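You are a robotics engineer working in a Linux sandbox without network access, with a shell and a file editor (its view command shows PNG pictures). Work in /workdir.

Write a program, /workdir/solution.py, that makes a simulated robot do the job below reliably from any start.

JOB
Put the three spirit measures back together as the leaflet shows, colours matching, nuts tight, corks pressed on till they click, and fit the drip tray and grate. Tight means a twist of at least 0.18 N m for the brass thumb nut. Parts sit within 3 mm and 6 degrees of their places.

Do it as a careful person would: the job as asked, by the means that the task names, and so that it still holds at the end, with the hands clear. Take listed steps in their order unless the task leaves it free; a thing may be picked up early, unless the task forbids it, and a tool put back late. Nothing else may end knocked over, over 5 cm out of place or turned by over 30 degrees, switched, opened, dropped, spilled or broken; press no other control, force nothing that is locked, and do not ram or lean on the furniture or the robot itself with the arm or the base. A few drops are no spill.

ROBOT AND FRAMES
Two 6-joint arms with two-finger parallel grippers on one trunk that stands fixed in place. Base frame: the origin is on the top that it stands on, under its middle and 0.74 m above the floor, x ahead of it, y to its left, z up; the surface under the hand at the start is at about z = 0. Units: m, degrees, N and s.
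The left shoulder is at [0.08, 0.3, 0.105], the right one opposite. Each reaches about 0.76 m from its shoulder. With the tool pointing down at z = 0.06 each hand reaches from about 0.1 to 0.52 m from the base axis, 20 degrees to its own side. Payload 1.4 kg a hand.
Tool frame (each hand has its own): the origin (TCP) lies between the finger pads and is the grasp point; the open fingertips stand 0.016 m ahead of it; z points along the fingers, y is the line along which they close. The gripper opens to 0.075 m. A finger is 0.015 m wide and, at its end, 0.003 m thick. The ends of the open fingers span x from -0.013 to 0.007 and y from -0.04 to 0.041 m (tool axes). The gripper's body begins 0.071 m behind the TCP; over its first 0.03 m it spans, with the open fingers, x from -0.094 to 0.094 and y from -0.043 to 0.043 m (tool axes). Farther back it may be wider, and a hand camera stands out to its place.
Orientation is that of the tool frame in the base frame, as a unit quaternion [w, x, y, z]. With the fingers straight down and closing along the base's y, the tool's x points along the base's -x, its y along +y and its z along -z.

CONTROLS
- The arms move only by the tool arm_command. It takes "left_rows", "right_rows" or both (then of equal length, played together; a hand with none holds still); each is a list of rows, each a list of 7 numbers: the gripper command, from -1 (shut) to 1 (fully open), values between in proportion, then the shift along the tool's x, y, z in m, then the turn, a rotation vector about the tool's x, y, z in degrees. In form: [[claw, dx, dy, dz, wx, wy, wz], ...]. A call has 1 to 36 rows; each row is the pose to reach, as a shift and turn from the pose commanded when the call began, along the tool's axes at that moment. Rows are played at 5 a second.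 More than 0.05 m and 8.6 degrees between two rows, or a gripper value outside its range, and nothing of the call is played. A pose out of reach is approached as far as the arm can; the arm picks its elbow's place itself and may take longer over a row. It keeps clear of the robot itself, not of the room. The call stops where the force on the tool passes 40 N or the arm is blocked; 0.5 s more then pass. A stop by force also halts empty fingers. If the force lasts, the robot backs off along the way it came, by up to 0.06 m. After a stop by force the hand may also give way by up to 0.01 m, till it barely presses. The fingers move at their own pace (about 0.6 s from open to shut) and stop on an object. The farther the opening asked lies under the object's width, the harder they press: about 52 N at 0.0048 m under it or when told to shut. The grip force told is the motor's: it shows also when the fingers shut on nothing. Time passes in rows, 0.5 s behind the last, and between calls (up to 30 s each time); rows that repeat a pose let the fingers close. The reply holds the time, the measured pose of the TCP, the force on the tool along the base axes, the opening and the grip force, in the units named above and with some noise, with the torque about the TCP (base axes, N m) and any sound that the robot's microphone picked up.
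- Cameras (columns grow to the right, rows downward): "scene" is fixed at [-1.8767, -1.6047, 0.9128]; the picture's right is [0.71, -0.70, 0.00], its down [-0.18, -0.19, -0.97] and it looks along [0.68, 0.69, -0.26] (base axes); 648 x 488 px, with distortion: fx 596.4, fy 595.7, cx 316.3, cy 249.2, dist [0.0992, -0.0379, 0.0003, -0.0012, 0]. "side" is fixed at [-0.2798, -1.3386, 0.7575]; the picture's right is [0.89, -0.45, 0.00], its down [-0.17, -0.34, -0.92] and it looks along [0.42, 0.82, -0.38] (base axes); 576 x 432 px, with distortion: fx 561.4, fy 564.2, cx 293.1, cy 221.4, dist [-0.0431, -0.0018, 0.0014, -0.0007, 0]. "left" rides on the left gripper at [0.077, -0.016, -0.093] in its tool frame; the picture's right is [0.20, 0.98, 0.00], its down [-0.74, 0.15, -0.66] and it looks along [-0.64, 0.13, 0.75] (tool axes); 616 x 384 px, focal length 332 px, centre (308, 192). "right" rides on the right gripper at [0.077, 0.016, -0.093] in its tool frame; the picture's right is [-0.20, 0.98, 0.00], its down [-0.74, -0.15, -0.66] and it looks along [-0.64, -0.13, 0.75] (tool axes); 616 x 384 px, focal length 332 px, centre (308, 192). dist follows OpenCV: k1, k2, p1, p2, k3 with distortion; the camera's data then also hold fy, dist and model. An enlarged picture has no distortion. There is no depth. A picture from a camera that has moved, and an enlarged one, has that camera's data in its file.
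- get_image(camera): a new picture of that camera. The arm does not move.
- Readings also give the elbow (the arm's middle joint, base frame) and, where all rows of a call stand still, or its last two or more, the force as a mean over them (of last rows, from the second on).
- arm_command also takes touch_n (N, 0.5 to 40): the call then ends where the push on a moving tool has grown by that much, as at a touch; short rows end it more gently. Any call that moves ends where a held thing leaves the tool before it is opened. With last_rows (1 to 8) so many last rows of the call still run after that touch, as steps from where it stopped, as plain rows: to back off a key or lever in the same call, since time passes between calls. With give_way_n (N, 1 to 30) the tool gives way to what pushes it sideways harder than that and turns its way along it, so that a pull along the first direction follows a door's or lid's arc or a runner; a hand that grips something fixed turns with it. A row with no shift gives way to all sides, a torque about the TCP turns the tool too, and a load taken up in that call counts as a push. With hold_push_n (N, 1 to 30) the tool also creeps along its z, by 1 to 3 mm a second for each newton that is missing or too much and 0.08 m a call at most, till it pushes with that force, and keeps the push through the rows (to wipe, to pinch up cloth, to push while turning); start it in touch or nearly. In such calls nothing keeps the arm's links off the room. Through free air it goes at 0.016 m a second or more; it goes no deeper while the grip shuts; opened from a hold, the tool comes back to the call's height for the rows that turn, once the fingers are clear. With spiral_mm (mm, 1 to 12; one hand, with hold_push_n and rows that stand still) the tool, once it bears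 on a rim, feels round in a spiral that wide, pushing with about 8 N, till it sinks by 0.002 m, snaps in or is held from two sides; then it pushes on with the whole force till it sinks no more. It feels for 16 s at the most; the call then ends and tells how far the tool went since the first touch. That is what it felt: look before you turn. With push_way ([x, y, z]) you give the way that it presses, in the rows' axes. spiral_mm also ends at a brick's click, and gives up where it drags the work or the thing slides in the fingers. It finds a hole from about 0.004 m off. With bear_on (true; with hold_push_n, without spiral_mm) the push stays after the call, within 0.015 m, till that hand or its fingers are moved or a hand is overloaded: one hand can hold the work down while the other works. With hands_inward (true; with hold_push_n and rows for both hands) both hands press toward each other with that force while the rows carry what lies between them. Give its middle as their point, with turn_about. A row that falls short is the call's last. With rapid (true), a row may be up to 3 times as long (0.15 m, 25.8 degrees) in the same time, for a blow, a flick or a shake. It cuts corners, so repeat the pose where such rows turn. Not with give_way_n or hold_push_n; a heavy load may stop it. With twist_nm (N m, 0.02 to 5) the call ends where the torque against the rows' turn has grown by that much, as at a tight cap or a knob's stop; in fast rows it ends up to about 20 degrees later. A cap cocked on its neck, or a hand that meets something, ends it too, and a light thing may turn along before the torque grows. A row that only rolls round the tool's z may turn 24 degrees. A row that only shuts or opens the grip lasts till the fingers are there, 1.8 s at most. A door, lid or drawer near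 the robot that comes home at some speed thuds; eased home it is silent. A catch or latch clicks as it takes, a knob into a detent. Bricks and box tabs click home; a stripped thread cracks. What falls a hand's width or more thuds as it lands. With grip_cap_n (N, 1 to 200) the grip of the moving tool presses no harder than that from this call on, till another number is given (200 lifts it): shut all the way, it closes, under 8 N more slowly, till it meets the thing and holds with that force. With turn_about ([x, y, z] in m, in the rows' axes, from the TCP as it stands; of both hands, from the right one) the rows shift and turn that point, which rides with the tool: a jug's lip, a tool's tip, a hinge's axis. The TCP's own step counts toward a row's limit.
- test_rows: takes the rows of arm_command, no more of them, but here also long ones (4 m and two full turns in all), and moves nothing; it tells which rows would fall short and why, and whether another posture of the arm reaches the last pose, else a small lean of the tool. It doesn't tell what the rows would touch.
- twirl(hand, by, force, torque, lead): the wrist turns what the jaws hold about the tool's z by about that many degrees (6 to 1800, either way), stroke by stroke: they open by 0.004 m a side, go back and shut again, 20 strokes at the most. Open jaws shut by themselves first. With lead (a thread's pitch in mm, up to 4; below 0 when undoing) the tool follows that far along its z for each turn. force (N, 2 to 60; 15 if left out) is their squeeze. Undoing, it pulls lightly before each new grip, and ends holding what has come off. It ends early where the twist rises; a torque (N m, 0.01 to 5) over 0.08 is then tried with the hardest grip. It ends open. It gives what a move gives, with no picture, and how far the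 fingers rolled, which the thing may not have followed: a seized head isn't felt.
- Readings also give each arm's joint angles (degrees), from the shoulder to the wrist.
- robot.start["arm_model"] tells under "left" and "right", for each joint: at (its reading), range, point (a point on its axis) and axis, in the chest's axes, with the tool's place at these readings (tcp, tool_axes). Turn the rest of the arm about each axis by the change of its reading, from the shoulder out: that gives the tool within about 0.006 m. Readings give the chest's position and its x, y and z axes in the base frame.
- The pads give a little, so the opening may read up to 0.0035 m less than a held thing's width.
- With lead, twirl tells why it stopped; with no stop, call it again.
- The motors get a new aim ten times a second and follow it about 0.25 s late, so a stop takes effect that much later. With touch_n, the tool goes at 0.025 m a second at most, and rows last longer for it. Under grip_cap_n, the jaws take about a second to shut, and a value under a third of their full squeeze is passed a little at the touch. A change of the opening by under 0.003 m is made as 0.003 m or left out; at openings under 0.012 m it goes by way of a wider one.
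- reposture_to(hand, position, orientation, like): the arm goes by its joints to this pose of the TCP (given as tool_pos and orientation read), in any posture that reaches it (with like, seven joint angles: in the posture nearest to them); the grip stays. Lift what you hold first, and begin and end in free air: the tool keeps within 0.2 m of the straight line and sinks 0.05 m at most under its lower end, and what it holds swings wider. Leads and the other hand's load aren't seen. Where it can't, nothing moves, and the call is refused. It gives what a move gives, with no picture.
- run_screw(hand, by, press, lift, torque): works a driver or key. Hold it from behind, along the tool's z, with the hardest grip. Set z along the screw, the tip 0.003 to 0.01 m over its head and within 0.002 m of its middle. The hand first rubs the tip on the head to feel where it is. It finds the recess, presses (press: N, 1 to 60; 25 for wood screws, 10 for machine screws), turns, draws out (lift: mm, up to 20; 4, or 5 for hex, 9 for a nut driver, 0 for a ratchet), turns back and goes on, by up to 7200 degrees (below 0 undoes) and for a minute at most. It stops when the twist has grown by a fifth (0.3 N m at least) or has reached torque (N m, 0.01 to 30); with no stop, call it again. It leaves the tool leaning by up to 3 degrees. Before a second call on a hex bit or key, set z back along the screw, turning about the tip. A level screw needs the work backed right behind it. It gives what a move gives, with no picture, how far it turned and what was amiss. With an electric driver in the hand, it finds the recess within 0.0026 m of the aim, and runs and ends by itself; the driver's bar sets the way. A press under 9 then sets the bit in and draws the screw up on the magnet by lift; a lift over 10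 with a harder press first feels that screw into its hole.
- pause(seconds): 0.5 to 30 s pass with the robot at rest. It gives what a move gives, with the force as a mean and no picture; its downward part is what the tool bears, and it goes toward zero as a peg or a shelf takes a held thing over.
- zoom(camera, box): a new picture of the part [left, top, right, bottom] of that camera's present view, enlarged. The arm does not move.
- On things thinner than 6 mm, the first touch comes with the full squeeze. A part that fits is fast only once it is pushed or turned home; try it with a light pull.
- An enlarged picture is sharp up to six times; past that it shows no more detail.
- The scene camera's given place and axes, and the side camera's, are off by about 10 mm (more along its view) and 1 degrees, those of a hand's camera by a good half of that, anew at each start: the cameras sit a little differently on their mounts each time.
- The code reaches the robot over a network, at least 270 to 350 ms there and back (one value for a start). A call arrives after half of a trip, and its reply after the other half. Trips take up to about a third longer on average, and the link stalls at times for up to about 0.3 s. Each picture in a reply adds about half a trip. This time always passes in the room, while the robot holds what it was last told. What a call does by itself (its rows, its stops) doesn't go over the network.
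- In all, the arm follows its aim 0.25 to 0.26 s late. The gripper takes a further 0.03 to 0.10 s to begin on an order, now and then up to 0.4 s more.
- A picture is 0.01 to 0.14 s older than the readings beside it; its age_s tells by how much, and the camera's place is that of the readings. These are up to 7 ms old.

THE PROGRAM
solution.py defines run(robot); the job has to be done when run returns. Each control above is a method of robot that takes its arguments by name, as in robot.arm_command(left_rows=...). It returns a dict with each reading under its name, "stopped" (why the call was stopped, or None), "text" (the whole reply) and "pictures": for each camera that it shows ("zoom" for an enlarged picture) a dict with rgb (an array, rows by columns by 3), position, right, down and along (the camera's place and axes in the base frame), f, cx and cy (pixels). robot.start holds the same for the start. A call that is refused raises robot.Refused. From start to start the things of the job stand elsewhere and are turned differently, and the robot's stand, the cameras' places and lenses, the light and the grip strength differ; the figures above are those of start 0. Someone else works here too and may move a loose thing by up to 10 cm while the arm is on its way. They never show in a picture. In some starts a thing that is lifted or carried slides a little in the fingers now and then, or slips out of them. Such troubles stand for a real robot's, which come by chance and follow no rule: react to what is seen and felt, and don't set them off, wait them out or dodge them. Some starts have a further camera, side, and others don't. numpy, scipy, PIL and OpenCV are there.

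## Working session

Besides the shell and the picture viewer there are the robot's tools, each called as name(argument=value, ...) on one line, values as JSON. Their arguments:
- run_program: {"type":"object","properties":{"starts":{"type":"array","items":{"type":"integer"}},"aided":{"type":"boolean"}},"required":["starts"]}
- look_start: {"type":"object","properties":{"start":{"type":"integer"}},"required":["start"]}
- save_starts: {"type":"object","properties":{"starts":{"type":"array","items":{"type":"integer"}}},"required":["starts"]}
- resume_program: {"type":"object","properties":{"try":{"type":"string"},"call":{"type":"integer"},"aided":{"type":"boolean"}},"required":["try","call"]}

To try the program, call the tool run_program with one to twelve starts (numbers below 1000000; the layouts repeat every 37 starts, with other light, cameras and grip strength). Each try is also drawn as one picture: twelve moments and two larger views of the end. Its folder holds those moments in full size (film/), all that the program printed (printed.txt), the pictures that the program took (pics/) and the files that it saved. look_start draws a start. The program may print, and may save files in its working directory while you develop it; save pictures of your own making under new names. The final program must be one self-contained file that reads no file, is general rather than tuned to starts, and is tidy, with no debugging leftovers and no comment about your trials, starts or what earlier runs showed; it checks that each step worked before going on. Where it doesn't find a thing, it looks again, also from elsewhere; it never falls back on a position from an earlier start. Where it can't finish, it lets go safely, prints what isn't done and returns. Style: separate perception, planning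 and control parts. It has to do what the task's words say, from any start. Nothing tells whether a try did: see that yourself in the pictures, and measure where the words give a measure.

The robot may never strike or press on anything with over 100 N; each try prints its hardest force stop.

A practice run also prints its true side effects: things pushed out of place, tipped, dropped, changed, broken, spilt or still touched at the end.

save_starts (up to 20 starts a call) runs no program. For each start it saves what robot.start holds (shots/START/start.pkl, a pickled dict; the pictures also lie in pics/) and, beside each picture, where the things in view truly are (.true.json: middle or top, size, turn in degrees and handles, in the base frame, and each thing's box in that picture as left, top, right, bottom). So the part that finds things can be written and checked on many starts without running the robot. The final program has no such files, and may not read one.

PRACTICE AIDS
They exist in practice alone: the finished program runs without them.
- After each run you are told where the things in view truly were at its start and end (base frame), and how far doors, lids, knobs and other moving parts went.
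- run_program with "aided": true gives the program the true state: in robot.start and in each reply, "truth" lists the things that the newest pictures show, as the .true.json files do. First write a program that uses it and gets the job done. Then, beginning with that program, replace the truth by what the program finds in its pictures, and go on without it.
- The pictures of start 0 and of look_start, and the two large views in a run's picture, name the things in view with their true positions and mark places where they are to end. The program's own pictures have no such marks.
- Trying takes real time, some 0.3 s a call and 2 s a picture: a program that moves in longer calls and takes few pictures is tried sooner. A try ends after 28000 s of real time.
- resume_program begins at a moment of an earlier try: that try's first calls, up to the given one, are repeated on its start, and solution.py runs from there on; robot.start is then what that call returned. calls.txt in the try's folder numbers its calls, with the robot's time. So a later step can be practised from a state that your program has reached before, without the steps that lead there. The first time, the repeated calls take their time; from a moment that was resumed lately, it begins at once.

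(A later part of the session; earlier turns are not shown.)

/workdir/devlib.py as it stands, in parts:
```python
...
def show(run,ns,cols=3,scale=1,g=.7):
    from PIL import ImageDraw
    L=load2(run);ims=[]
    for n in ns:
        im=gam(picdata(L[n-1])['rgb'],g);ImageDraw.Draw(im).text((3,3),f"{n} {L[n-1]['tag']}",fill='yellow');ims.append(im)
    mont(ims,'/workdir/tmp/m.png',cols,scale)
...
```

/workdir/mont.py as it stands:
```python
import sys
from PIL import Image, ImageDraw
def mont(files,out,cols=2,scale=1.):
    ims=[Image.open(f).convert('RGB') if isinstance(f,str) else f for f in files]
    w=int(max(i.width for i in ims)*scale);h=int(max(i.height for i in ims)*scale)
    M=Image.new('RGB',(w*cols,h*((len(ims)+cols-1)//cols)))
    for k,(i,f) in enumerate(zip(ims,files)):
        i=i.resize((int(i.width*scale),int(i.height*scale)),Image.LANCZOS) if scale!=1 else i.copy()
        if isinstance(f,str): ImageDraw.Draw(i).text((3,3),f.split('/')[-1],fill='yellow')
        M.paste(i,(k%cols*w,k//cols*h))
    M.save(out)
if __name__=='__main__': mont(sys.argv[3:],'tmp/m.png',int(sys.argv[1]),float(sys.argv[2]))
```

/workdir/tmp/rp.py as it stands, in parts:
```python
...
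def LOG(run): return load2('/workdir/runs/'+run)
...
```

```bash
cd /workdir; cat src/work.py
```

```text
# ---------------------------------------------------------------- control: the job

ATTEMPTS = 10
NUT_SQUEEZE, TWIST_STOP, TIGHT = 50, 0.25, 0.32         # N, N m, N m
CORK_FORCES, CLICKS = np.arange(4, 33, 2), ('snap', 'click')


class Fitter(Scout):
    """Fits the parts in the leaflet's order."""

    def __init__(self, robot):
        super().__init__(robot)
        self.done, self.troubled = [], False
        self.tried = {hand: [] for hand in HANDS}       # the grips of the present step

    # -- picking up and laying down

    def grip(self, part, move):
        """Goes to the part, looks at it once more and closes the fingers on it."""
        scene, arm, kind = self.scene, self.use(move.hand), part.kind
        width = float(kind.width_in(move.grasp))
        self.tried[arm.hand].append(part.pose @ move.grasp)
        arm.go(arm.posture_for(backed(part.pose @ move.grasp, STAND_OFF)), self.obstacles(), width + FINGER_ROOM)
        seen = fit_part(arm.picture(part.middle, span_for(kind) + 0.01), kind, part.pose, 0.018)
        note('take', kind.name, arm.hand, (seen.middle - part.middle) * 1000, round(seen.trust, 2))
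        if seen.trust > 0.45:
            part.pose = seen.at_rest().pose
        elif part in scene.loose:
            raise Trouble(f'the {kind.name} is no longer there')
        tool = part.pose @ move.grasp
        arm.slide(backed(tool, 0.03))
        arm.settle(backed(tool, 0.03), 0.002)
        arm.slide(tool.raised(0.004))
        arm.settle(tool.raised(0.004), 0.001, 3)
        arm.slide(tool, 0.02)
        arm.relax()
        arm.set_opening(0, grip_cap_n=kind.squeeze)
        note('gripped', arm.gap, arm.reply[arm.hand + '_grip_force'], arm.pose.offset_from(tool, tool.p)[:3] * 1000)
        if not -0.006 < arm.gap - width < 0.004:
            raise Trouble(f'the fingers did not close on the {kind.name}')
        arm.held = Part(kind, arm.pose.inv() @ part.pose)

    def let_go(self, **exceptions):
        arm = self.arm
        arm.relax()
        arm.set_opening(max(arm.gap, arm.held.kind.width_in(arm.held.pose.inv())) + RELEASE_ROOM, grip_cap_n=200)
        arm.held = None
        self.retreat(**exceptions)

    def lay_down(self, poses):
        """Lays the held part on the table in one of the poses."""
        arm = self.use(self.arm.hand)
        obstacles = self.obstacles()
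        tool = plan_laying(arm.hand, arm.held, poses, obstacles)
        if tool is None:
            raise Trouble(f'there is no place to lay the {arm.held.kind.name}')
        arm.go(arm.posture_for(tool.raised(LIFT)), obstacles)
        arm.slide(tool.raised(0.012))
        arm.slide(tool.raised(-0.008), 0.02, touch_n=6)
        part = arm.carried.at_rest()
        note('laid', (arm.pose.p - tool.p) * 1000)
        self.scene.loose.append(part)
        self.let_go(without=part)

    def fetch(self, kind, place):
        """Takes such a part from the table in a way that lets it be fitted, if need be by laying it down between."""
        scene, awkward = self.scene, []
        for _ in range(6):
            part = self.find(kind, awkward)
            move = plan_move(scene, part, place, self.tried)
            if move is None:
                awkward.append(part)
                if not scene.missing([kind]) and len(awkward) == len(scene.candidates(kind)):
                    break
                continue
            note('move', kind.name, move.hand, 'cost', round(move.cost, 2), 'lean', np.degrees(lean_of(move.grasp)).round(), move.relay and move.relay.p)
            self.grip(part, move)
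            scene.loose.remove(part)
            self.arm.slide(self.arm.pose.raised(LIFT), 0.1)
            self.see_held()
            if move.relay is None:
                return
            self.lay_down([move.relay])
        raise Trouble(f'neither hand can get a useful grip on the {kind.name}')

    def retake(self, part, place):
        """Takes hold of a part that has not gone down into its place."""
        level = Part(part.kind, Pose(R=turn_between(part.pose.R[:, 2], UP) @ part.pose.R))
        level.pose = level.pose.shifted(part.middle - level.middle)
        move = plan_move(self.scene, level, place, self.tried)
        if move is None:
            raise Trouble(f'neither hand can get at the {part.kind.name}')
        note('retake', part.kind.name, move.hand, round(move.cost, 2), np.degrees(lean_of(move.grasp)).round())
        self.grip(level, move)
        self.scene.fitted.remove((part.kind, place))
        self.arm.slide(self.arm.pose.raised(0.01))
        self.see_held()

    # -- putting a held part in its place

    def bring(self, place):
        """Carries the held part to where its way in begins, and measures it against the station."""
        arm, kind, station = self.arm, self.arm.held.kind, self.scene.station
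        grasp, start = Pose.stack([arm.held.pose.inv()]), way_in(arm.hand, kind, place, station)[0]
        cost = fitting_strain(arm.hand, kind, place, grasp, station, self.obstacles(bare=place))[:, 0]
        note('bring', round(cost.min(), 1))
        if not np.isfinite(cost.min()):
            raise Trouble(f'the {kind.name} sits too badly in the fingers')
        arm.go(arm.posture_for(tools_for(kind, start, grasp)[cost.argmin(), 0]), self.obstacles())
        if kind in TUBES.values():
            self.see_held()
        else:
            self.sight(place, (ROD_TOP[place] - goal_of(kind, place).p[2]) if kind.round else 0)
        for pose in way_in(arm.hand, kind, place, self.scene.station)[1:-1]:
            arm.slide(self.tool_for(pose))

    def tool_for(self, goal):
        """The tool's pose that brings the held part to the goal, with the least turn its symmetries allow."""
        now, held = self.arm.carried.pose, self.arm.held
        if held.kind.round:
            R = turn_between(now.R[:, 2], goal.R[:, 2]) @ now.R
        else:
            R = max((goal @ held.kind.symmetries).R, key=lambda R: np.trace(R.T @ now.R))
        return Pose(goal.p, R) @ held.pose.inv()

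    def aim(self, place, height):
        """The tool's pose with the held part that high over its place."""
        return self.tool_for(self.scene.goal(self.arm.held.kind, place).raised(height))

    def height(self, place):
        return self.arm.carried.pose.p[2] - goal_of(self.arm.held.kind, place).p[2]

    def lowest_hold(self, place):
        """How far over its place the held part is when the hand can follow it no farther down the rod."""
        arm, kind = self.arm, self.arm.held.kind
        heights = np.arange(0, ROD_TOP[place] - goal_of(kind, place).p[2], 0.002)
        tools = Pose.stack([self.aim(place, height) for height in heights])
        gaps = self.obstacles(bare=place).clearance(arm.hand, inverse(arm.hand, tools.p, tools.R),
                                                    hand_balls(arm.hand, kind.width + RELEASE_ROOM))
        return heights[np.flatnonzero(np.r_[True, gaps[:-5] < 0.008])[-1]]

    def stir(self, tool, radius):
        """Moves the held part round in a spiral, out and in again, while it bears on something."""
        pivot, sway = (tool @ self.arm.held.pose).p, 0 if self.arm.held.kind.round else 5
        share = np.linspace(0, 1, 30)[1:]
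        swing = radius * np.sin(np.pi * share)
        nudges = np.array([np.cos(6 * np.pi * share), np.sin(6 * np.pi * share), *[0 * share] * 3, sway * np.sin(10 * np.pi * share)])
        self.arm.trace([tool.nudged(x, pivot) for x in (nudges * swing).T])

    def descend(self, place, end, radius=0.003):
        """Lowers the held part to that height over its place, stirring it where it catches. Tells whether it got there."""
        while True:
            height = max(end, self.height(place) - 0.015)
            tool = self.aim(place, height - 0.003)
            self.arm.slide(tool, 0.025)
            note('  down', round(height * 1000, 1), 'at', round(self.height(place) * 1000, 1), self.arm.pose.offset_from(tool, tool.p)[:2] * 1000, self.arm.force)
            if self.height(place) > height + 0.0035:
                self.stir(tool, radius)
                note('  stirred', round(self.height(place) * 1000, 1), self.arm.pose.offset_from(tool, tool.p)[:2] * 1000, self.arm.force)
            if self.height(place) > height + 0.004 or height == end:
                return self.height(place) <= height + 0.004

    def enter(self, place, rim, end):
        """Takes the held part past the rim that it meets at that height over its place, and on down to 'end'.

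        The other hand watches the long parts, and the round ones if they keep catching."""
        arm, kind = self.arm, self.arm.held.kind
        for attempt, radius in enumerate((0.003, 0.003, 0.003, 0.004, 0.005)):
            arm.slide(self.aim(place, rim + 0.006))
            if attempt > 1 or not kind.round:
                self.watch(arm.carried.middle, 35 if kind.round else 60)
            self.sight(place, rim)
            tool = self.aim(place, rim + 0.003)
            arm.slide(tool)
            arm.settle(tool)
            note('enter', round(rim * 1000, 1), arm.pose.offset_from(tool, tool.p)[:3] * 1000, np.degrees(arm.pose.offset_from(tool, tool.p)[3:]))
            if self.descend(place, max(end, self.lowest_hold(place)) if kind is FLOAT else end, radius):
                if end > 0.002 or kind is CORK:
                    return
                self.sight(place, 0)
                aside, over, tilt = self.scene.misfit(arm.carried, place)
                note('seated', np.array([aside, over, tilt]) * (1000, 1000, 57.3), self.scene.offset(arm.carried, place).p * 1000)
                if over < end + 0.003 or not kind.round and aside < 0.0015:
                    return
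        raise Trouble(f'the {kind.name} does not go down into its place')

    def put_on(self, place):
        """Lowers the held part into its place, past those rims that still lie below it."""
        rims = rims_of(self.arm.held.kind, place)
        for arm in self.arms.values():
            arm.heard = ''
        if self.height(place) > rims[0][0] + 0.07 and not self.descend(place, rims[0][0] + 0.06):
            raise Trouble(f'the {self.arm.held.kind.name} does not go over the rod')
        for rim, end in rims:
            if self.height(place) > rim - 0.005 or rim == rims[-1][0]:
                self.enter(place, rim, end)

    def fit(self, kind, place):
        """One go at fitting a part, or at checking one that has been left at its place. Tells whether it sits right."""
        scene = self.scene
        if (kind, place) not in scene.fitted:
            self.fetch(kind, place)
            self.bring(place)
        else:
            part = self.examine(kind, place)
            if part is None:
                scene.fitted.remove((kind, place))
                self.look_for_fallen(Part(kind, scene.goal(kind, place)))
                return False
            if scene.sits_right(part, place):
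                scene.accept(part, place)
                return True
            self.retake(part, place)
        self.put_on(place)
        scene.fitted.append((kind, place))
        self.let_go(bare=place)
        return False

    # -- nuts and corks

    def turn_nut(self, tools, stride):
        """One stroke with the nut in the fingers. Tells whether the twist rose to what counts as tight."""
        arm, at = self.arm, 0
        while at < len(tools) - 1:
            if not arm.trace(tools[at + stride::stride] + tools[-1:], twist_nm=TWIST_STOP):
                break
            at = max(at, int(np.argmax([np.trace(tool.R.T @ arm.pose.R) for tool in tools])))
            for at in range(at + 1, min(at + 7, len(tools))):
                arm.trace([tools[at]])
                note('  twist', at, arm.twist, arm.gap)
                if arm.twist > TIGHT:
                    return True
        return arm.twist > TIGHT

    def tighten(self, place):
        """Screws the nut down stroke by stroke, slowly toward the end, and lets go once it is tight."""
        hand, stroke = plan_stroke(self.scene, place)
        if len(stroke) < 8:
            raise Trouble(f'neither hand can turn the nut on the {place} rod')
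        arm, gap, middle, opening = self.use(hand), NUT_REST / 2, len(stroke) // 2, NUT.width + RELEASE_ROOM
        view = clear_view_in(self.scene, place, hand, stroke)
        note('strokes', hand, len(stroke) * 2.5, np.degrees(lean_of(stroke[0])).round(), view, middle)

        def tools(spare=0.0):
            return list((self.scene.goal(NUT, place) @ stroke).raised(max(gap - 0.001, 0.004) + spare))

        def swing(start, end):
            if start != end:
                arm.trace([tools(0.0015)[i] for i in (*range(start, end, 3 if end > start else -3), end, end)])
            return end

        arm.go(arm.posture_for(backed(tools(0.003)[view], 0.04)), self.obstacles(), opening)
        gap, at = self.nut_gap(place, gap), view
        arm.slide(tools(0.0015)[view])
        for count in range(int(3 * 2 * np.pi * NUT_REST / PITCH / STROKE_STEP / len(stroke))):
            if count % 4 == 1 or gap < 0.002:
                at = swing(at, view)
                gap = self.nut_gap(place, gap)
            slow = gap < 0.0012
            first, last = (max(0, middle - 17), min(len(stroke) - 1, middle + 17)) if slow else (0, len(stroke) - 1)
            swing(at, first)
            arm.settle(tools()[first], 0.002, 2)
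            arm.set_opening(0, grip_cap_n=NUT_SQUEEZE)
            tight = self.turn_nut(tools()[first:last + 1], 1 if slow else 3)
            note('turned', count, 'gap', round(gap * 1000, 1), 'twist', arm.twist, arm.gap, arm.force)
            arm.set_opening(opening)
            at = int(np.argmax([np.trace(tool.R.T @ arm.pose.R) for tool in tools()]))
            gap = max(0.0, gap - (at - first) * STROKE_STEP / (2 * np.pi) * PITCH)
            if tight:
                at = swing(at, view)
                gap = self.nut_gap(place, gap)
                if gap < 0.001:
                    self.retreat(bare=place)
                    return
        raise Trouble(f'the nut on the {place} rod does not come tight')

    def press(self, place):
        """Presses the cork down with the shut fingertips, harder and harder, until it has clicked."""
        scene = self.scene
        hand, tool = plan_press(scene, place)
        if hand is None:
            raise Trouble(f'neither hand can press the cork on the {place} rod')
        arm = self.use(hand)

        def over(height):
            return (scene.goal(CORK, place) @ tool).raised(CORK.height + height)

        arm.go(arm.posture_for(over(0.025)), self.obstacles(), 0.004)
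        scene.locate_station([arm.picture()], scene.goal(CORK, place).p)
        arm.slide(over(0.008))
        arm.settle(over(0.008))
        arm.slide(over(-0.002), 0.02)
        for force in CORK_FORCES:
            clicked = any(sound in arm.heard for sound in CLICKS)
            posture = arm.posture_for(over(max(arm.pose.p[2] - over(0).p[2], -0.006) - 0.001))
            arm.follow([posture + yielding(hand, posture, force)], 0.5)
            note('  push', force, round((arm.pose.p[2] - over(0).p[2]) * 1000, 1), arm.pose.offset_from(over(0), over(0).p)[:2] * 1000, arm.force, arm.heard)
            if clicked and force >= 16 or arm.pose.p[2] < over(-0.014).p[2]:
                break
        arm.follow([posture], 0.5)
        arm.slide(over(0.025))

    # -- when things go wrong

    def look_for_fallen(self, part):
        self.scene.fallen.add(part.kind)
        self.scene.dismissed = []
        self.look_at(part.middle * (1, 1, 0))

    def is_at(self, part, place):
        """Whether a part is round its rod, or over the plate and under the spouts."""
        aside, over, _ = self.scene.misfit(part, place)
        if part.kind.round:
            return aside < 0.016 and part.pose.p[2] < ROD_TOP[place] + 0.002
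        return aside < 0.03 and over < 0.03

    def recover(self, place):
        """Makes the hand that was at work empty and free again."""
        scene, arm = self.scene, self.arm
        if arm.held is None:
            if arm.opening == 0:
                arm.set_opening(arm.gap + RELEASE_ROOM, grip_cap_n=200)
            self.retreat()
            return
        part, kind = arm.carried, arm.held.kind
        if self.is_at(part, place):
            if (kind, place) not in scene.fitted:
                scene.fitted.append((kind, place))
            self.let_go(bare=place)
        elif arm.gap < kind.width_in(arm.held.pose.inv()) - 0.007 or 'left the tool' in arm.reply['text']:
            arm.held = None
            self.look_for_fallen(part)
        else:
            self.lay_down(free_poses(scene, kind, self.obstacles(), kind.rests if kind is CORK else kind.rests[:1]))

    def persist(self, attempt, place):
        """Repeats an attempt until it tells of success."""
        reason = 'it did not succeed'
        for _ in range(ATTEMPTS):
            try:
                if self.troubled:
                    self.recover(place)
                    self.troubled = False
                if attempt():
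                    return
            except Trouble as trouble:
                note('TROUBLE', trouble)
                reason, self.troubled = trouble, True
        raise Trouble(reason)

    # -- the whole job

    def advance(self, kind, place):
        """Does what comes next for a part, and tells whether it is finished."""
        if not self.fit(kind, place):
            return False
        if kind is NUT:
            self.tighten(place)
        if kind is CORK and not any(sound in arm.heard for arm in self.arms.values() for sound in CLICKS):
            self.press(place)
            return False
        return True

    def work(self):
        if self.scene.room is None:
            self.survey()
            for kind in TUBES.values():
                if self.scene.missing([kind]):
                    self.persist(lambda: self.find(kind), kind.colour)
            keep(self, 'survey')
        for kind, place in STEPS[len(self.done):]:
            self.persist(lambda: self.advance(kind, place), place)
            self.done.append((kind, place))
            self.tried = {hand: [] for hand in HANDS}
            keep(self, f'{kind.name} {place}')

    def finish(self):
        """Leaves the hands empty and clear of the work, as far as that can be done."""
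        place = STEPS[min(len(self.done), len(STEPS) - 1)][1]
        try:
            if self.arm.held or self.troubled:
                self.recover(place)
            self.park(self.other)
            self.park(self.arm)
        except Trouble as trouble:
            print(f'The {self.arm.hand} arm stays where it is: {trouble}.')


def run(robot):
    fitter = Fitter(robot)
    try:
        fitter.work()
    except Trouble as trouble:
        left = ', '.join(f'{kind.name} ({place})' for kind, place in STEPS[len(fitter.done):])
        print(f'Stopped, because {trouble}. Not done: {left}.')
    fitter.finish()
```

```bash
cd /workdir; cat runs/027_start47/notes.txt | grep -v "  station" | cut -c1-200; ls runs/027_start47 | head -30
```

```text
  60 inspect red tube -> red tube [0.458 0.066 0.024] [0. 0. 1.] 0.67
  63 inspect green tube -> green tube [ 0.127 -0.038  0.035] [0. 0. 1.] 0.66
  66 inspect yellow tube -> yellow tube [0.226 0.236 0.046] [0. 0. 1.] 0.69
  66 == state survey t=148 cpu=31
  66    loose tray[0.44 0.2 ]0.64 green head[ 0.17 -0.12]0.89 nut[ 0.17 -0.24]0.80 nut[ 0.23 -0.33]0.70 yellow head[ 0.29 -0.34]0.65 nut[ 0.29 -0.5 ]0.53 cork[ 0.17 -0.43]0.40 red head[ 0.37 -0.55]0.3
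  69 inspect ring -> ring [0.39  0.068 0.002] [0. 0. 1.] 0.68
  69 move ring right cost 1.77 lean -30.0 None
  73 take ring right [-2.6  0.2  8. ] 0.88
  81 gripped 0.0422 10.2 [0.  1.2 1.3]
  83   held ring [-0.5 -1.1  0.6] [ 0.2 -1.7  0.6] 0.88 278 gap 0.0422
  83 bring 0.9
  85   held ring [-1.2 -0.   1.7] [ 0.1 -1.4  0.2] 0.8 278 gap 0.0422
  89   held ring [ 0.11  -0.013 -0.291] [-0.163  0.791 -0.297] 0.75 277 gap 0.0422
  92 enter 16.4 [ 0.185 -0.273  0.061] [-0.005  0.119 -0.063]
  93   down 4.5 at 0.2 [-1.1  0.6] [-0.6  0.4  1.4]
  94   down 2.0 at -0.2 [0.144 0.073] [0.3 0.7 1.8]
  95   held ring [ 0.083 -0.022 -0.35 ] [-0.037  0.518 -0.048] 0.69 278 gap 0.0422
  96 seated [0.397 0.214 0.592] [ 0.407 -0.157  0.214]
 100 check ring red [0.5 0.8 1.7] [ 0.471 -0.334  0.81 ] 0.7
 100 == state ring red t=203 cpu=35
 104 inspect tray -> tray [ 0.46   0.191 -0.002] [0. 0. 1.] 0.71
 104 move tray left cost 1.38 lean 20.0 None
 107 take tray left [10.8  4.2  4.3] 0.42
 107 TROUBLE the tray is no longer there
 112 inspect tray -> tray [0.455 0.195 0.006] [0. 0. 1.] 0.69
 112 move tray left cost 1.39 lean 30.0 None
 115 take tray left [ 6.  -0.1  0.9] 0.62
 121 gripped 0.0022 49.8 [ 1.5 -1.1  3. ]
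 123   held tray [-1.6  0.4 -1.4] [-0.2  1.2  0.4] 0.61 136 gap 0.0022
 123 bring 0.6
 125   held tray [ 2.4 -0.8  0.3] [ 0.8 -3.6 -0.6] 0.63 131 gap 0.0022
 128 watch inf
 129   held tray [-0.7 -0.5 -1. ] [0.025 0.612 0.133] 0.71 131 gap 0.0022
 135 enter 4.1 [ 0.2 -3.9  1.5] [-1.   0.1 -0.1]
 136   down 0.0 at 4.3 [ 0.4 -2.5] [-1.5  1.7  4.1]
 137   stirred 3.5 [ 2.2 -4.5] [ 1.2 -3.   3.9]
 138   held tray [-0.178 -0.077 -0.16 ] [-0.   1.6  0.2] 0.71 131 gap 0.0022
 138 seated [5.6 5.  0.4] [ 0.8 -5.1  4.4]
 139 watch inf
 140   held tray [ 0.302  0.026 -0.044] [-0.077  0.069 -0.01 ] 0.72 132 gap 0.0022
 145 enter 4.1 [ 0.097  0.139 -0.555] [0.13  0.001 0.062]
 146   down 0.0 at 0.8 [0.232 0.011] [ 0.  -0.3  3. ]
 147   held tray [ 0.294  0.105 -0.138] [-0.1  1.7 -0. ] 0.68 134 gap 0.0022
 147 seated [1.7 4.8 1.5] [0.5 1.3 1.8]
 148 watch inf
 149   held tray [ 0.23   0.005 -0.221] [0.098 0.059 0.045] 0.69 135 gap 0.0022
 152 enter 4.1 [-0.027  0.492 -0.359] [0.093 0.082 0.041]
 153   down 0.0 at 4.0 [-0.8 -1.2] [-0.2 -1.   6. ]
 154   stirred 3.6 [ 1.5 -5.4] [ 0.5 -2.3  2. ]
 155   held tray [ 0.03   0.032 -0.078] [ 0.   1.6 -0.1] 0.65 136 gap 0.0019
 155 seated [5.1 4.2 0.2] [ 1.1 -5.   3.9]
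 156 watch inf
 157   held tray [-0.436 -0.032  0.223] [ 0.028 -0.034 -0.036] 0.67 136 gap 0.0019
 161 enter 4.1 [-0.306  0.33  -0.241] [ 0.06   0.058 -0.015]
 162   down 0.0 at 0.9 [-0.5  1.1] [ 0.5 -1.2  4.2]
 163   held tray [ 0.15   0.061 -0.765] [ 0.252  0.967 -0.211] 0.72 137 gap 0.0019
 163 seated [2.7 4.8 1.2] [-0.2  2.6  2.4]
 164 watch inf
 165   held tray [ 0.34   0.042 -0.235] [-0.025  0.047  0.013] 0.72 137 gap 0.0019
 171 enter 4.1 [ 0.1 -0.5  1.1] [-0.256 -0.008 -0.007]
 172   down 0.0 at 3.7 [-1.   0.5] [0.9 0.4 4.6]
 173   stirred 3.9 [ 2.1 -4.5] [ 0.1 -1.8  2.8]
 174   held tray [-0.19   0.009  0.216] [0.  1.1 0.2] 0.7 139 gap 0.0019
 174 seated [5.1 5.1 0.5] [ 1.  -4.8  4.4]
 174 TROUBLE the tray does not go down into its place
 181 check tray front [9.1 0.9 1. ] [ 8.2  1.3 -0.9] 0.45
 183 check tray front [6.2 3.6 3.8] [ 1.3  5.7 -1.3] 0.4
 187 check tray front [10.9  4.4  4.2] [ 3.8  9.  -3.7] 0.39
 187 retake tray left 1.77 40.0
 191 take tray left [-3.9 -1.4  2.2] 0.48
 199 gripped 0.0022 49.6 [-2.9 -5.8  6.8]
 201   held tray [-4.1 -2.4 -4.1] [ 0.2 -0.7  1.1] 0.65 149 gap 0.0022
 202 watch inf
 203   held tray [-0.154 -0.096  0.076] [ 0.116 -0.019  0.04 ] 0.64 149 gap 0.0022
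 209 enter 4.1 [-0.034 -0.614  0.687] [-0.171 -0.231  0.016]
 210   down 0.0 at 2.5 [ 1.5 -0.9] [ 0.  -0.3  3.7]
 211   held tray [ 0.182  0.067 -0.202] [-0.257  0.128  0.116] 0.66 148 gap 0.0022
 211 seated [1.9 3.3 0.6] [ 1.7 -0.6  2.9]
 212 watch inf
 213   held tray [-0.082 -0.004  0.023] [ 0.107 -0.037 -0.004] 0.64 148 gap 0.0022
 219 enter 4.1 [ 0.2 -0.7  1. ] [-0.111 -0.061  0.065]
 220   down 0.0 at 2.0 [ 0.626 -0.711] [-0.2  0.4  4.2]
 221   held tray [-0.506  0.122  0.134] [-0.215  0.072 -0.038] 0.64 148 gap 0.0022
 221 seated [1.5 3.8 0.4] [ 0.5 -1.3  3.2]
 228 check tray front [ 6.4 -0.2  0.1] [ 4.9  3.9 -0.4] 0.57
 230 check tray front [2.5 4.8 0.3] [-1.1 -1.7  4.5] 0.52
 233 check tray front [2.6 2.  1.7] [ 2.5  0.3 -0.5] 0.42
 233 retake tray left 1.72 40.0
 237 take tray left [-6.9 -2.2  1.4] 0.61
 242 gripped 0.0022 49.7 [ 1.8 -1.2  1.4]
 244   held tray [-1.  -0.1 -2.9] [ 1.3 -0.8  0.7] 0.41 222 gap 0.0022
 245 watch 3.4
 248   held tray [ 3.5  2.  -0.2] [-1.  -0.2  1.4] 0.48 217 gap 0.0022
 249   aside [ 1.3  0.3 -0.3] [0.4 0.2 1.5] 0.57 True
 255 enter 4.1 [ 0.  -0.2 -1.7] [-0.154 -0.013 -0.137]
 256   down 0.0 at 0.9 [ 0.8 -1.8] [ 0.7 -0.1  4.6]
 257   held tray [ 0.818  0.145 -0.691] [-0.146  0.092 -0.028] 0.53 204 gap 0.0022
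 258   aside [-0.3 -1.1  0.2] [-0.108  0.019 -0.094] 0.58 True
 258 seated [2.4 2.8 0.7] [ 1.1 -2.1  1.5]
 263 check tray front [1.2 2.4 0.6] [ 1.  -0.1  1.2] 0.53
 263 == state tray front t=459 cpu=44
 267 inspect grate -> grate [ 0.452 -0.352  0.01 ] [0. 0. 1.] 0.71
 267 move grate right cost 1.2 lean 30.0 None
 270 take grate right [0.2 3.6 0.2] 0.76
 278 gripped 0.0211 50.2 [ 0.917 -0.797  0.464]
 280   held grate [ 0.162 -0.107  0.055] [-0.083  0.149 -0.498] 0.78 386 gap 0.0211
 280 bring 0.3
 282   held grate [ 0.408 -0.402 -0.629] [ 0.433 -0.027  0.333] 0.75 388 gap 0.0211
 285 watch 5.3
 289   held grate [ 0.201  0.02  -0.271] [-0.368  0.43  -0.15 ] 0.74 388 gap 0.0211
 290   aside [ 1.5  0.  -0.6] [-0.233  0.976 -0.817] 0.72 True
 296 enter 14.3 [0.517 0.533 0.193] [-0.062 -0.189  0.05 ]
 297   down 7.3 at 4.1 [-2.1 -1.5] [-1.5  1.5  3.3]
 299   held grate [ 0.8  0.1 -1.1] [-0.5 -1.1 -0.2] 0.8 386 gap 0.0211
 300   aside [ 1.6  0.9 -0.7] [-0.13  -0.391 -0.286] 0.76 True
 304 enter 4.3 [0.294 0.28  0.719] [0.082 0.03  0.063]
 305   down 0.0 at 3.2 [ 1.2 -0.3] [-1.6  0.6  8.3]
 306   held grate [ 0.7 -0.7 -1.2] [-0.104  0.571  0.069] 0.8 387 gap 0.0211
 307   aside [ 1.2  0.5 -0.4] [ 0.106 -0.088 -0.001] 0.75 True
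 307 seated [1.7 4.  0.1] [ 1.4 -0.2  3.9]
 309   held grate [ 0.651 -0.553 -0.901] [ 0.002  0.104 -0.121] 0.8 387 gap 0.0211
 310   aside [ 1.3  0.7 -0.6] [-0.079 -0.309 -0.141] 0.77 True
 316 enter 4.3 [-0.2 -0.1 -1.5] [ 0.148  0.141 -0.194]
 317   down 0.0 at 3.3 [0.573 0.11 ] [-0.3  0.3  9.4]
 318   held grate [ 0.7 -0.6 -1.1] [-0.051  0.31  -0.018] 0.81 387 gap 0.0211
 319   aside [ 1.2 -0.4 -0.6] [-0.007 -0.257  0.006] 0.75 True
 319 seated [1.9 4.  0.3] [ 0.8 -0.8  3.7]
 321   held grate [ 0.7  0.1 -1. ] [-0.275  0.32  -0.165] 0.8 386 gap 0.0211
 322   aside [ 1.3  0.4 -0.6] [-0.193 -0.314 -0.332] 0.76 True
 325 enter 4.3 [-0.111 -0.278 -0.585] [ 0.147  0.017 -0.088]
 326   down 0.0 at 3.4 [ 0.343 -0.435] [-1.9 -1.6  7.7]
 327   held grate [ 0.689 -0.278 -1.01 ] [-0.059  0.408 -0.027] 0.8 387 gap 0.0211
 328   aside [ 1.4  0.7 -0.6] [ 0.04  -0.287  0.085] 0.76 True
 328 seated [1.5 4.  0.4] [ 1.1 -0.1  3.7]
 330   held grate [ 0.8 -0.5 -1.2] [0.247 0.249 0.153] 0.79 389 gap 0.0211
 331   aside [ 0.966  0.471 -0.464] [ 0.067 -0.209  0.153] 0.75 True
 337 enter 4.3 [0.181 0.088 0.295] [ 0.141 -0.218 -0.061]
 338   down 0.0 at 3.2 [ 0.504 -0.748] [-2.  -1.1  8.3]
 339   held grate [ 0.7 -0.6 -1.1] [-0.14   0.506 -0.12 ] 0.79 386 gap 0.0211
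 340   aside [ 1.4  0.1 -0.6] [-0.038 -0.314 -0.043] 0.75 True
 340 seated [1.8 4.1 0.4] [ 1.1 -1.1  3.7]
 342   held grate [ 0.8 -0.3 -1.2] [-0.271  0.352 -0.165] 0.78 386 gap 0.0211
 343   aside [ 1.8 -0.2 -0.7] [ 0.002  0.487 -0.298] 0.72 True
 349 enter 4.3 [-0.427  0.121 -0.182] [0.175 0.061 0.029]
 350   down 0.0 at 3.3 [ 0.31  -0.008] [-2.2  0.2  7.8]
 351   held grate [ 1.1  0.1 -1.6] [-0.32   0.366 -0.45 ] 0.79 386 gap 0.0211
 352   aside [ 2.3  0.1 -0.9] [-0.17   0.434 -0.448] 0.71 True
 352 seated [1.1 4.1 0.6] [0.1 0.6 3.6]
 357 check grate front [1.4 1.8 0.9] [-0.8 -0.1  1.2] 0.7
 357 == state grate front t=575 cpu=49
calls.txt
film
film.png
log.pkl
notes.txt
pics
printed.txt
room.pkl
solution.py
state_100.pkl
state_263.pkl
state_357.pkl
state_66.pkl
```

```bash
cd /workdir; cat devlib.py; cat tmp/rp.py; cat tmp/q3.py
```

```text
import json,pickle,glob,sys,os
import numpy as np
from PIL import Image
from mont import mont
np.set_printoptions(precision=4,suppress=True,linewidth=170)
def loadpic(path):
    path=path[:-4] if path.endswith('.png') else path
    d=json.load(open(path+'.json')); d['rgb']=np.array(Image.open(path+'.png').convert('RGB')); return d
def ortho(M):
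    U,_,V=np.linalg.svd(M); return U@V
def overlay(pic,items,k=1):
    import cv2
    im=np.clip((pic.rgb/255.)**.7*255,0,255).astype(np.uint8); im=cv2.resize(im,None,fx=k,fy=k,interpolation=cv2.INTER_CUBIC)
    im[cv2.resize(pic.blocked,im.shape[1::-1],interpolation=cv2.INTER_NEAREST)>0,2]+=25
    for n,(shape,pose) in enumerate(items):
        idx,pts,px,nr=pic.view_of(shape,pose)
        for u,v in (px+.5)*k-.5: im[max(0,int(round(v))):int(round(v))+1+(k>1),max(0,int(round(u))):int(round(u))+1+(k>1)]=[(255,0,255),(0,255,255),(255,255,0)][n%3]
    return Image.fromarray(im)
def loadlog(run):
    L=pickle.load(open(run+'/log.pkl','rb'))
    for e in L:
        for k,p in e['pics'].items(): p['file']=f"{run}/c{e['n']:04d}.png"
    return L
def picdata(e):
    p=dict(list(e['pics'].values())[0]); p['rgb']=np.array(Image.open(p['file']).convert('RGB')); return p
def load2(run):
    "log written by src/log.py; entries get n (1-based) and their picture's file"
    D=pickle.load(open(run+'/log.pkl','rb'));F=sorted((f for f in glob.glob(run+'/pics/*.png') if not os.path.basename(f).startswith('000_')),key=lambda f:int(os.path.basename(f).split('_')[0]))
    last=D['start'];F=F[len(F)-sum(len(e.get('pics',{})) for e in D['log']):] if not D.get('partial') else F;base=D.get('base',0)
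    for n,e in enumerate(D['log']):
        e['n']=n+1+base
        for k,p in e.get('pics',{}).items(): p['file']=F.pop(0)
        if 'left_tool_pos' in e.get('out',{}): last=e['out']
        e['last']=last
    return [None]*base+D['log']
def gam(a,g=.7): return Image.fromarray(((np.asarray(a)/255.)**g*255).astype(np.uint8))
def show(run,ns,cols=3,scale=1,g=.7):
    from PIL import ImageDraw
    L=load2(run);ims=[]
    for n in ns:
        im=gam(picdata(L[n-1])['rgb'],g);ImageDraw.Draw(im).text((3,3),f"{n} {L[n-1]['tag']}",fill='yellow');ims.append(im)
    mont(ims,'/workdir/tmp/m.png',cols,scale)
def libs(names='head geom track things calib find scene coll plan arm look work'):
    ns={'note':lambda *a:None,'keep':lambda *a:None}
    for f in names.split(): exec(compile(open(f'/workdir/src/{f}.py').read(),f'/workdir/src/{f}.py','exec'),ns)
    return ns
"replay helpers: pic(run,n) -> Picture with camera; scene_at(run,n)"
from sc import *
import functools
@functools.lru_cache(None)
def LOG(run): return load2('/workdir/runs/'+run)
def pic(run,n):
    e=LOG(run)[n-1];v=e['view'];p=Picture(picdata(e),Pose(*v['cam']));p.hand=v['hand'];p.reading=v['reading'];p.tint=tint_of(p.rgb)-v['tint'];p.blocked=cv2.imdecode(v['blocked'],0);p.gap=v['gap']
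    p.tool=p.camera@Pose(*v['mount']).inv();p.held=v['held'] and Part(KN[v['held'][0]],Pose(*v['held'][1:]))
    S=p.scene=Scene();S.calibration.state=v['state'].copy();S.calibration.covariance=v['cov'].copy();S.calibration.mounts[p.hand]=Pose(*v['mount'])
    return p
class U(pickle.Unpickler):
    def persistent_load(s,k):
        if k[0]=='kind': return KN[k[1]]
        if k[0]=='room': u=U(open(s.folder+'/room.pkl','rb'));return u.load()
        return globals()[k[1]] if k[0]=='class' else None
def state(run,n):
    u=U(open(f'/workdir/runs/{run}/state_{n}.pkl','rb'));u.folder='/workdir/runs/'+run;return u.load()
from rp import *
def walk(run,a,b):
    L=LOG(run)
    for e in L[a-1:b]:
        o=e.get('out',{})
        if e['name']!='arm_command': print(e['n'],e['name']);continue
        h='left' if 'left_rows' in e['args'] else 'right';r=np.array(e['args'][h+'_rows'])
        w,x,y,z=o[h+'_orientation'];R=Rotation.from_quat([x,y,z,w]).as_matrix()
        print(e['n'],len(r),'cmd',(R@r[-1,1:4]*1000).round(1),(R@r[-1,4:]).round(1),'pos',(np.array(o[h+'_tool_pos'])*1000).round(1),'F',o[h+'_contact_force'],'gap',o[h+'_finger_gap'],o[h+'_joint angles'])
if __name__=='__main__':
    walk('023_start42',106,116);walk('023_start42',70,80);walk('023_start44',130,139);walk('023_start44',78,88)
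    show('/workdir/runs/023_start42',[133,137,140,146,194,117],3,1)
```

```bash
cd /workdir/tmp; cat sc.py; cat > v1.py <<'E'
from rp import *
L=LOG('027_start47')
print([e['n'] for e in L if e and e.get('pics')])
show('/workdir/runs/027_start47',[104,107,115,123,125,129,138,147,181,183,187,228],3,1)
E
python3 v1.py
```

```text
import sys;sys.path.insert(0,'/workdir');sys.path.insert(0,'/workdir/tmp')
from devlib import *
globals().update(libs())
KN={k.name:k for k in NEEDED}
def scenes():
    for run,d in pickle.load(open('/workdir/tmp/scenes.pkl','rb')).items():
        S=Scene();S.calibration.state[:3]=d['station'];S.loose=[Part(KN[n],Pose(p,R),t) for n,p,R,t in d['loose'] if t>.23]
        R=S.room=Room.__new__(Room);R.field=d['field'];R.height=d['height'];R.ground=Ground.__new__(Ground);R.ground.__dict__.update(d['ground']);R.ground.frame=Pose(*d['frame'])
        W=Fitter.__new__(Fitter);W.scene=S
        yield run[-7:],S,W
[8, 11, 13, 15, 17, 19, 21, 23, 26, 29, 31, 33, 35, 37, 39, 41, 45, 47, 49, 53, 55, 57, 59, 60, 62, 63, 65, 66, 68, 69, 73, 83, 85, 86, 89, 90, 95, 96, 100, 103, 104, 107, 111, 112, 115, 123, 125, 129, 138, 140, 147, 149, 155, 157, 163, 165, 174, 178, 181, 183, 187, 191, 201, 203, 211, 213, 221, 225, 228, 230, 233, 237, 244, 247, 248, 249, 257, 258, 262, 263, 266, 267, 270, 280, 282, 288, 289, 290, 299, 300, 306, 307, 309, 310, 318, 319, 321, 322, 327, 328, 330, 331, 339, 340, 342, 343, 351, 352, 356, 357]
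```

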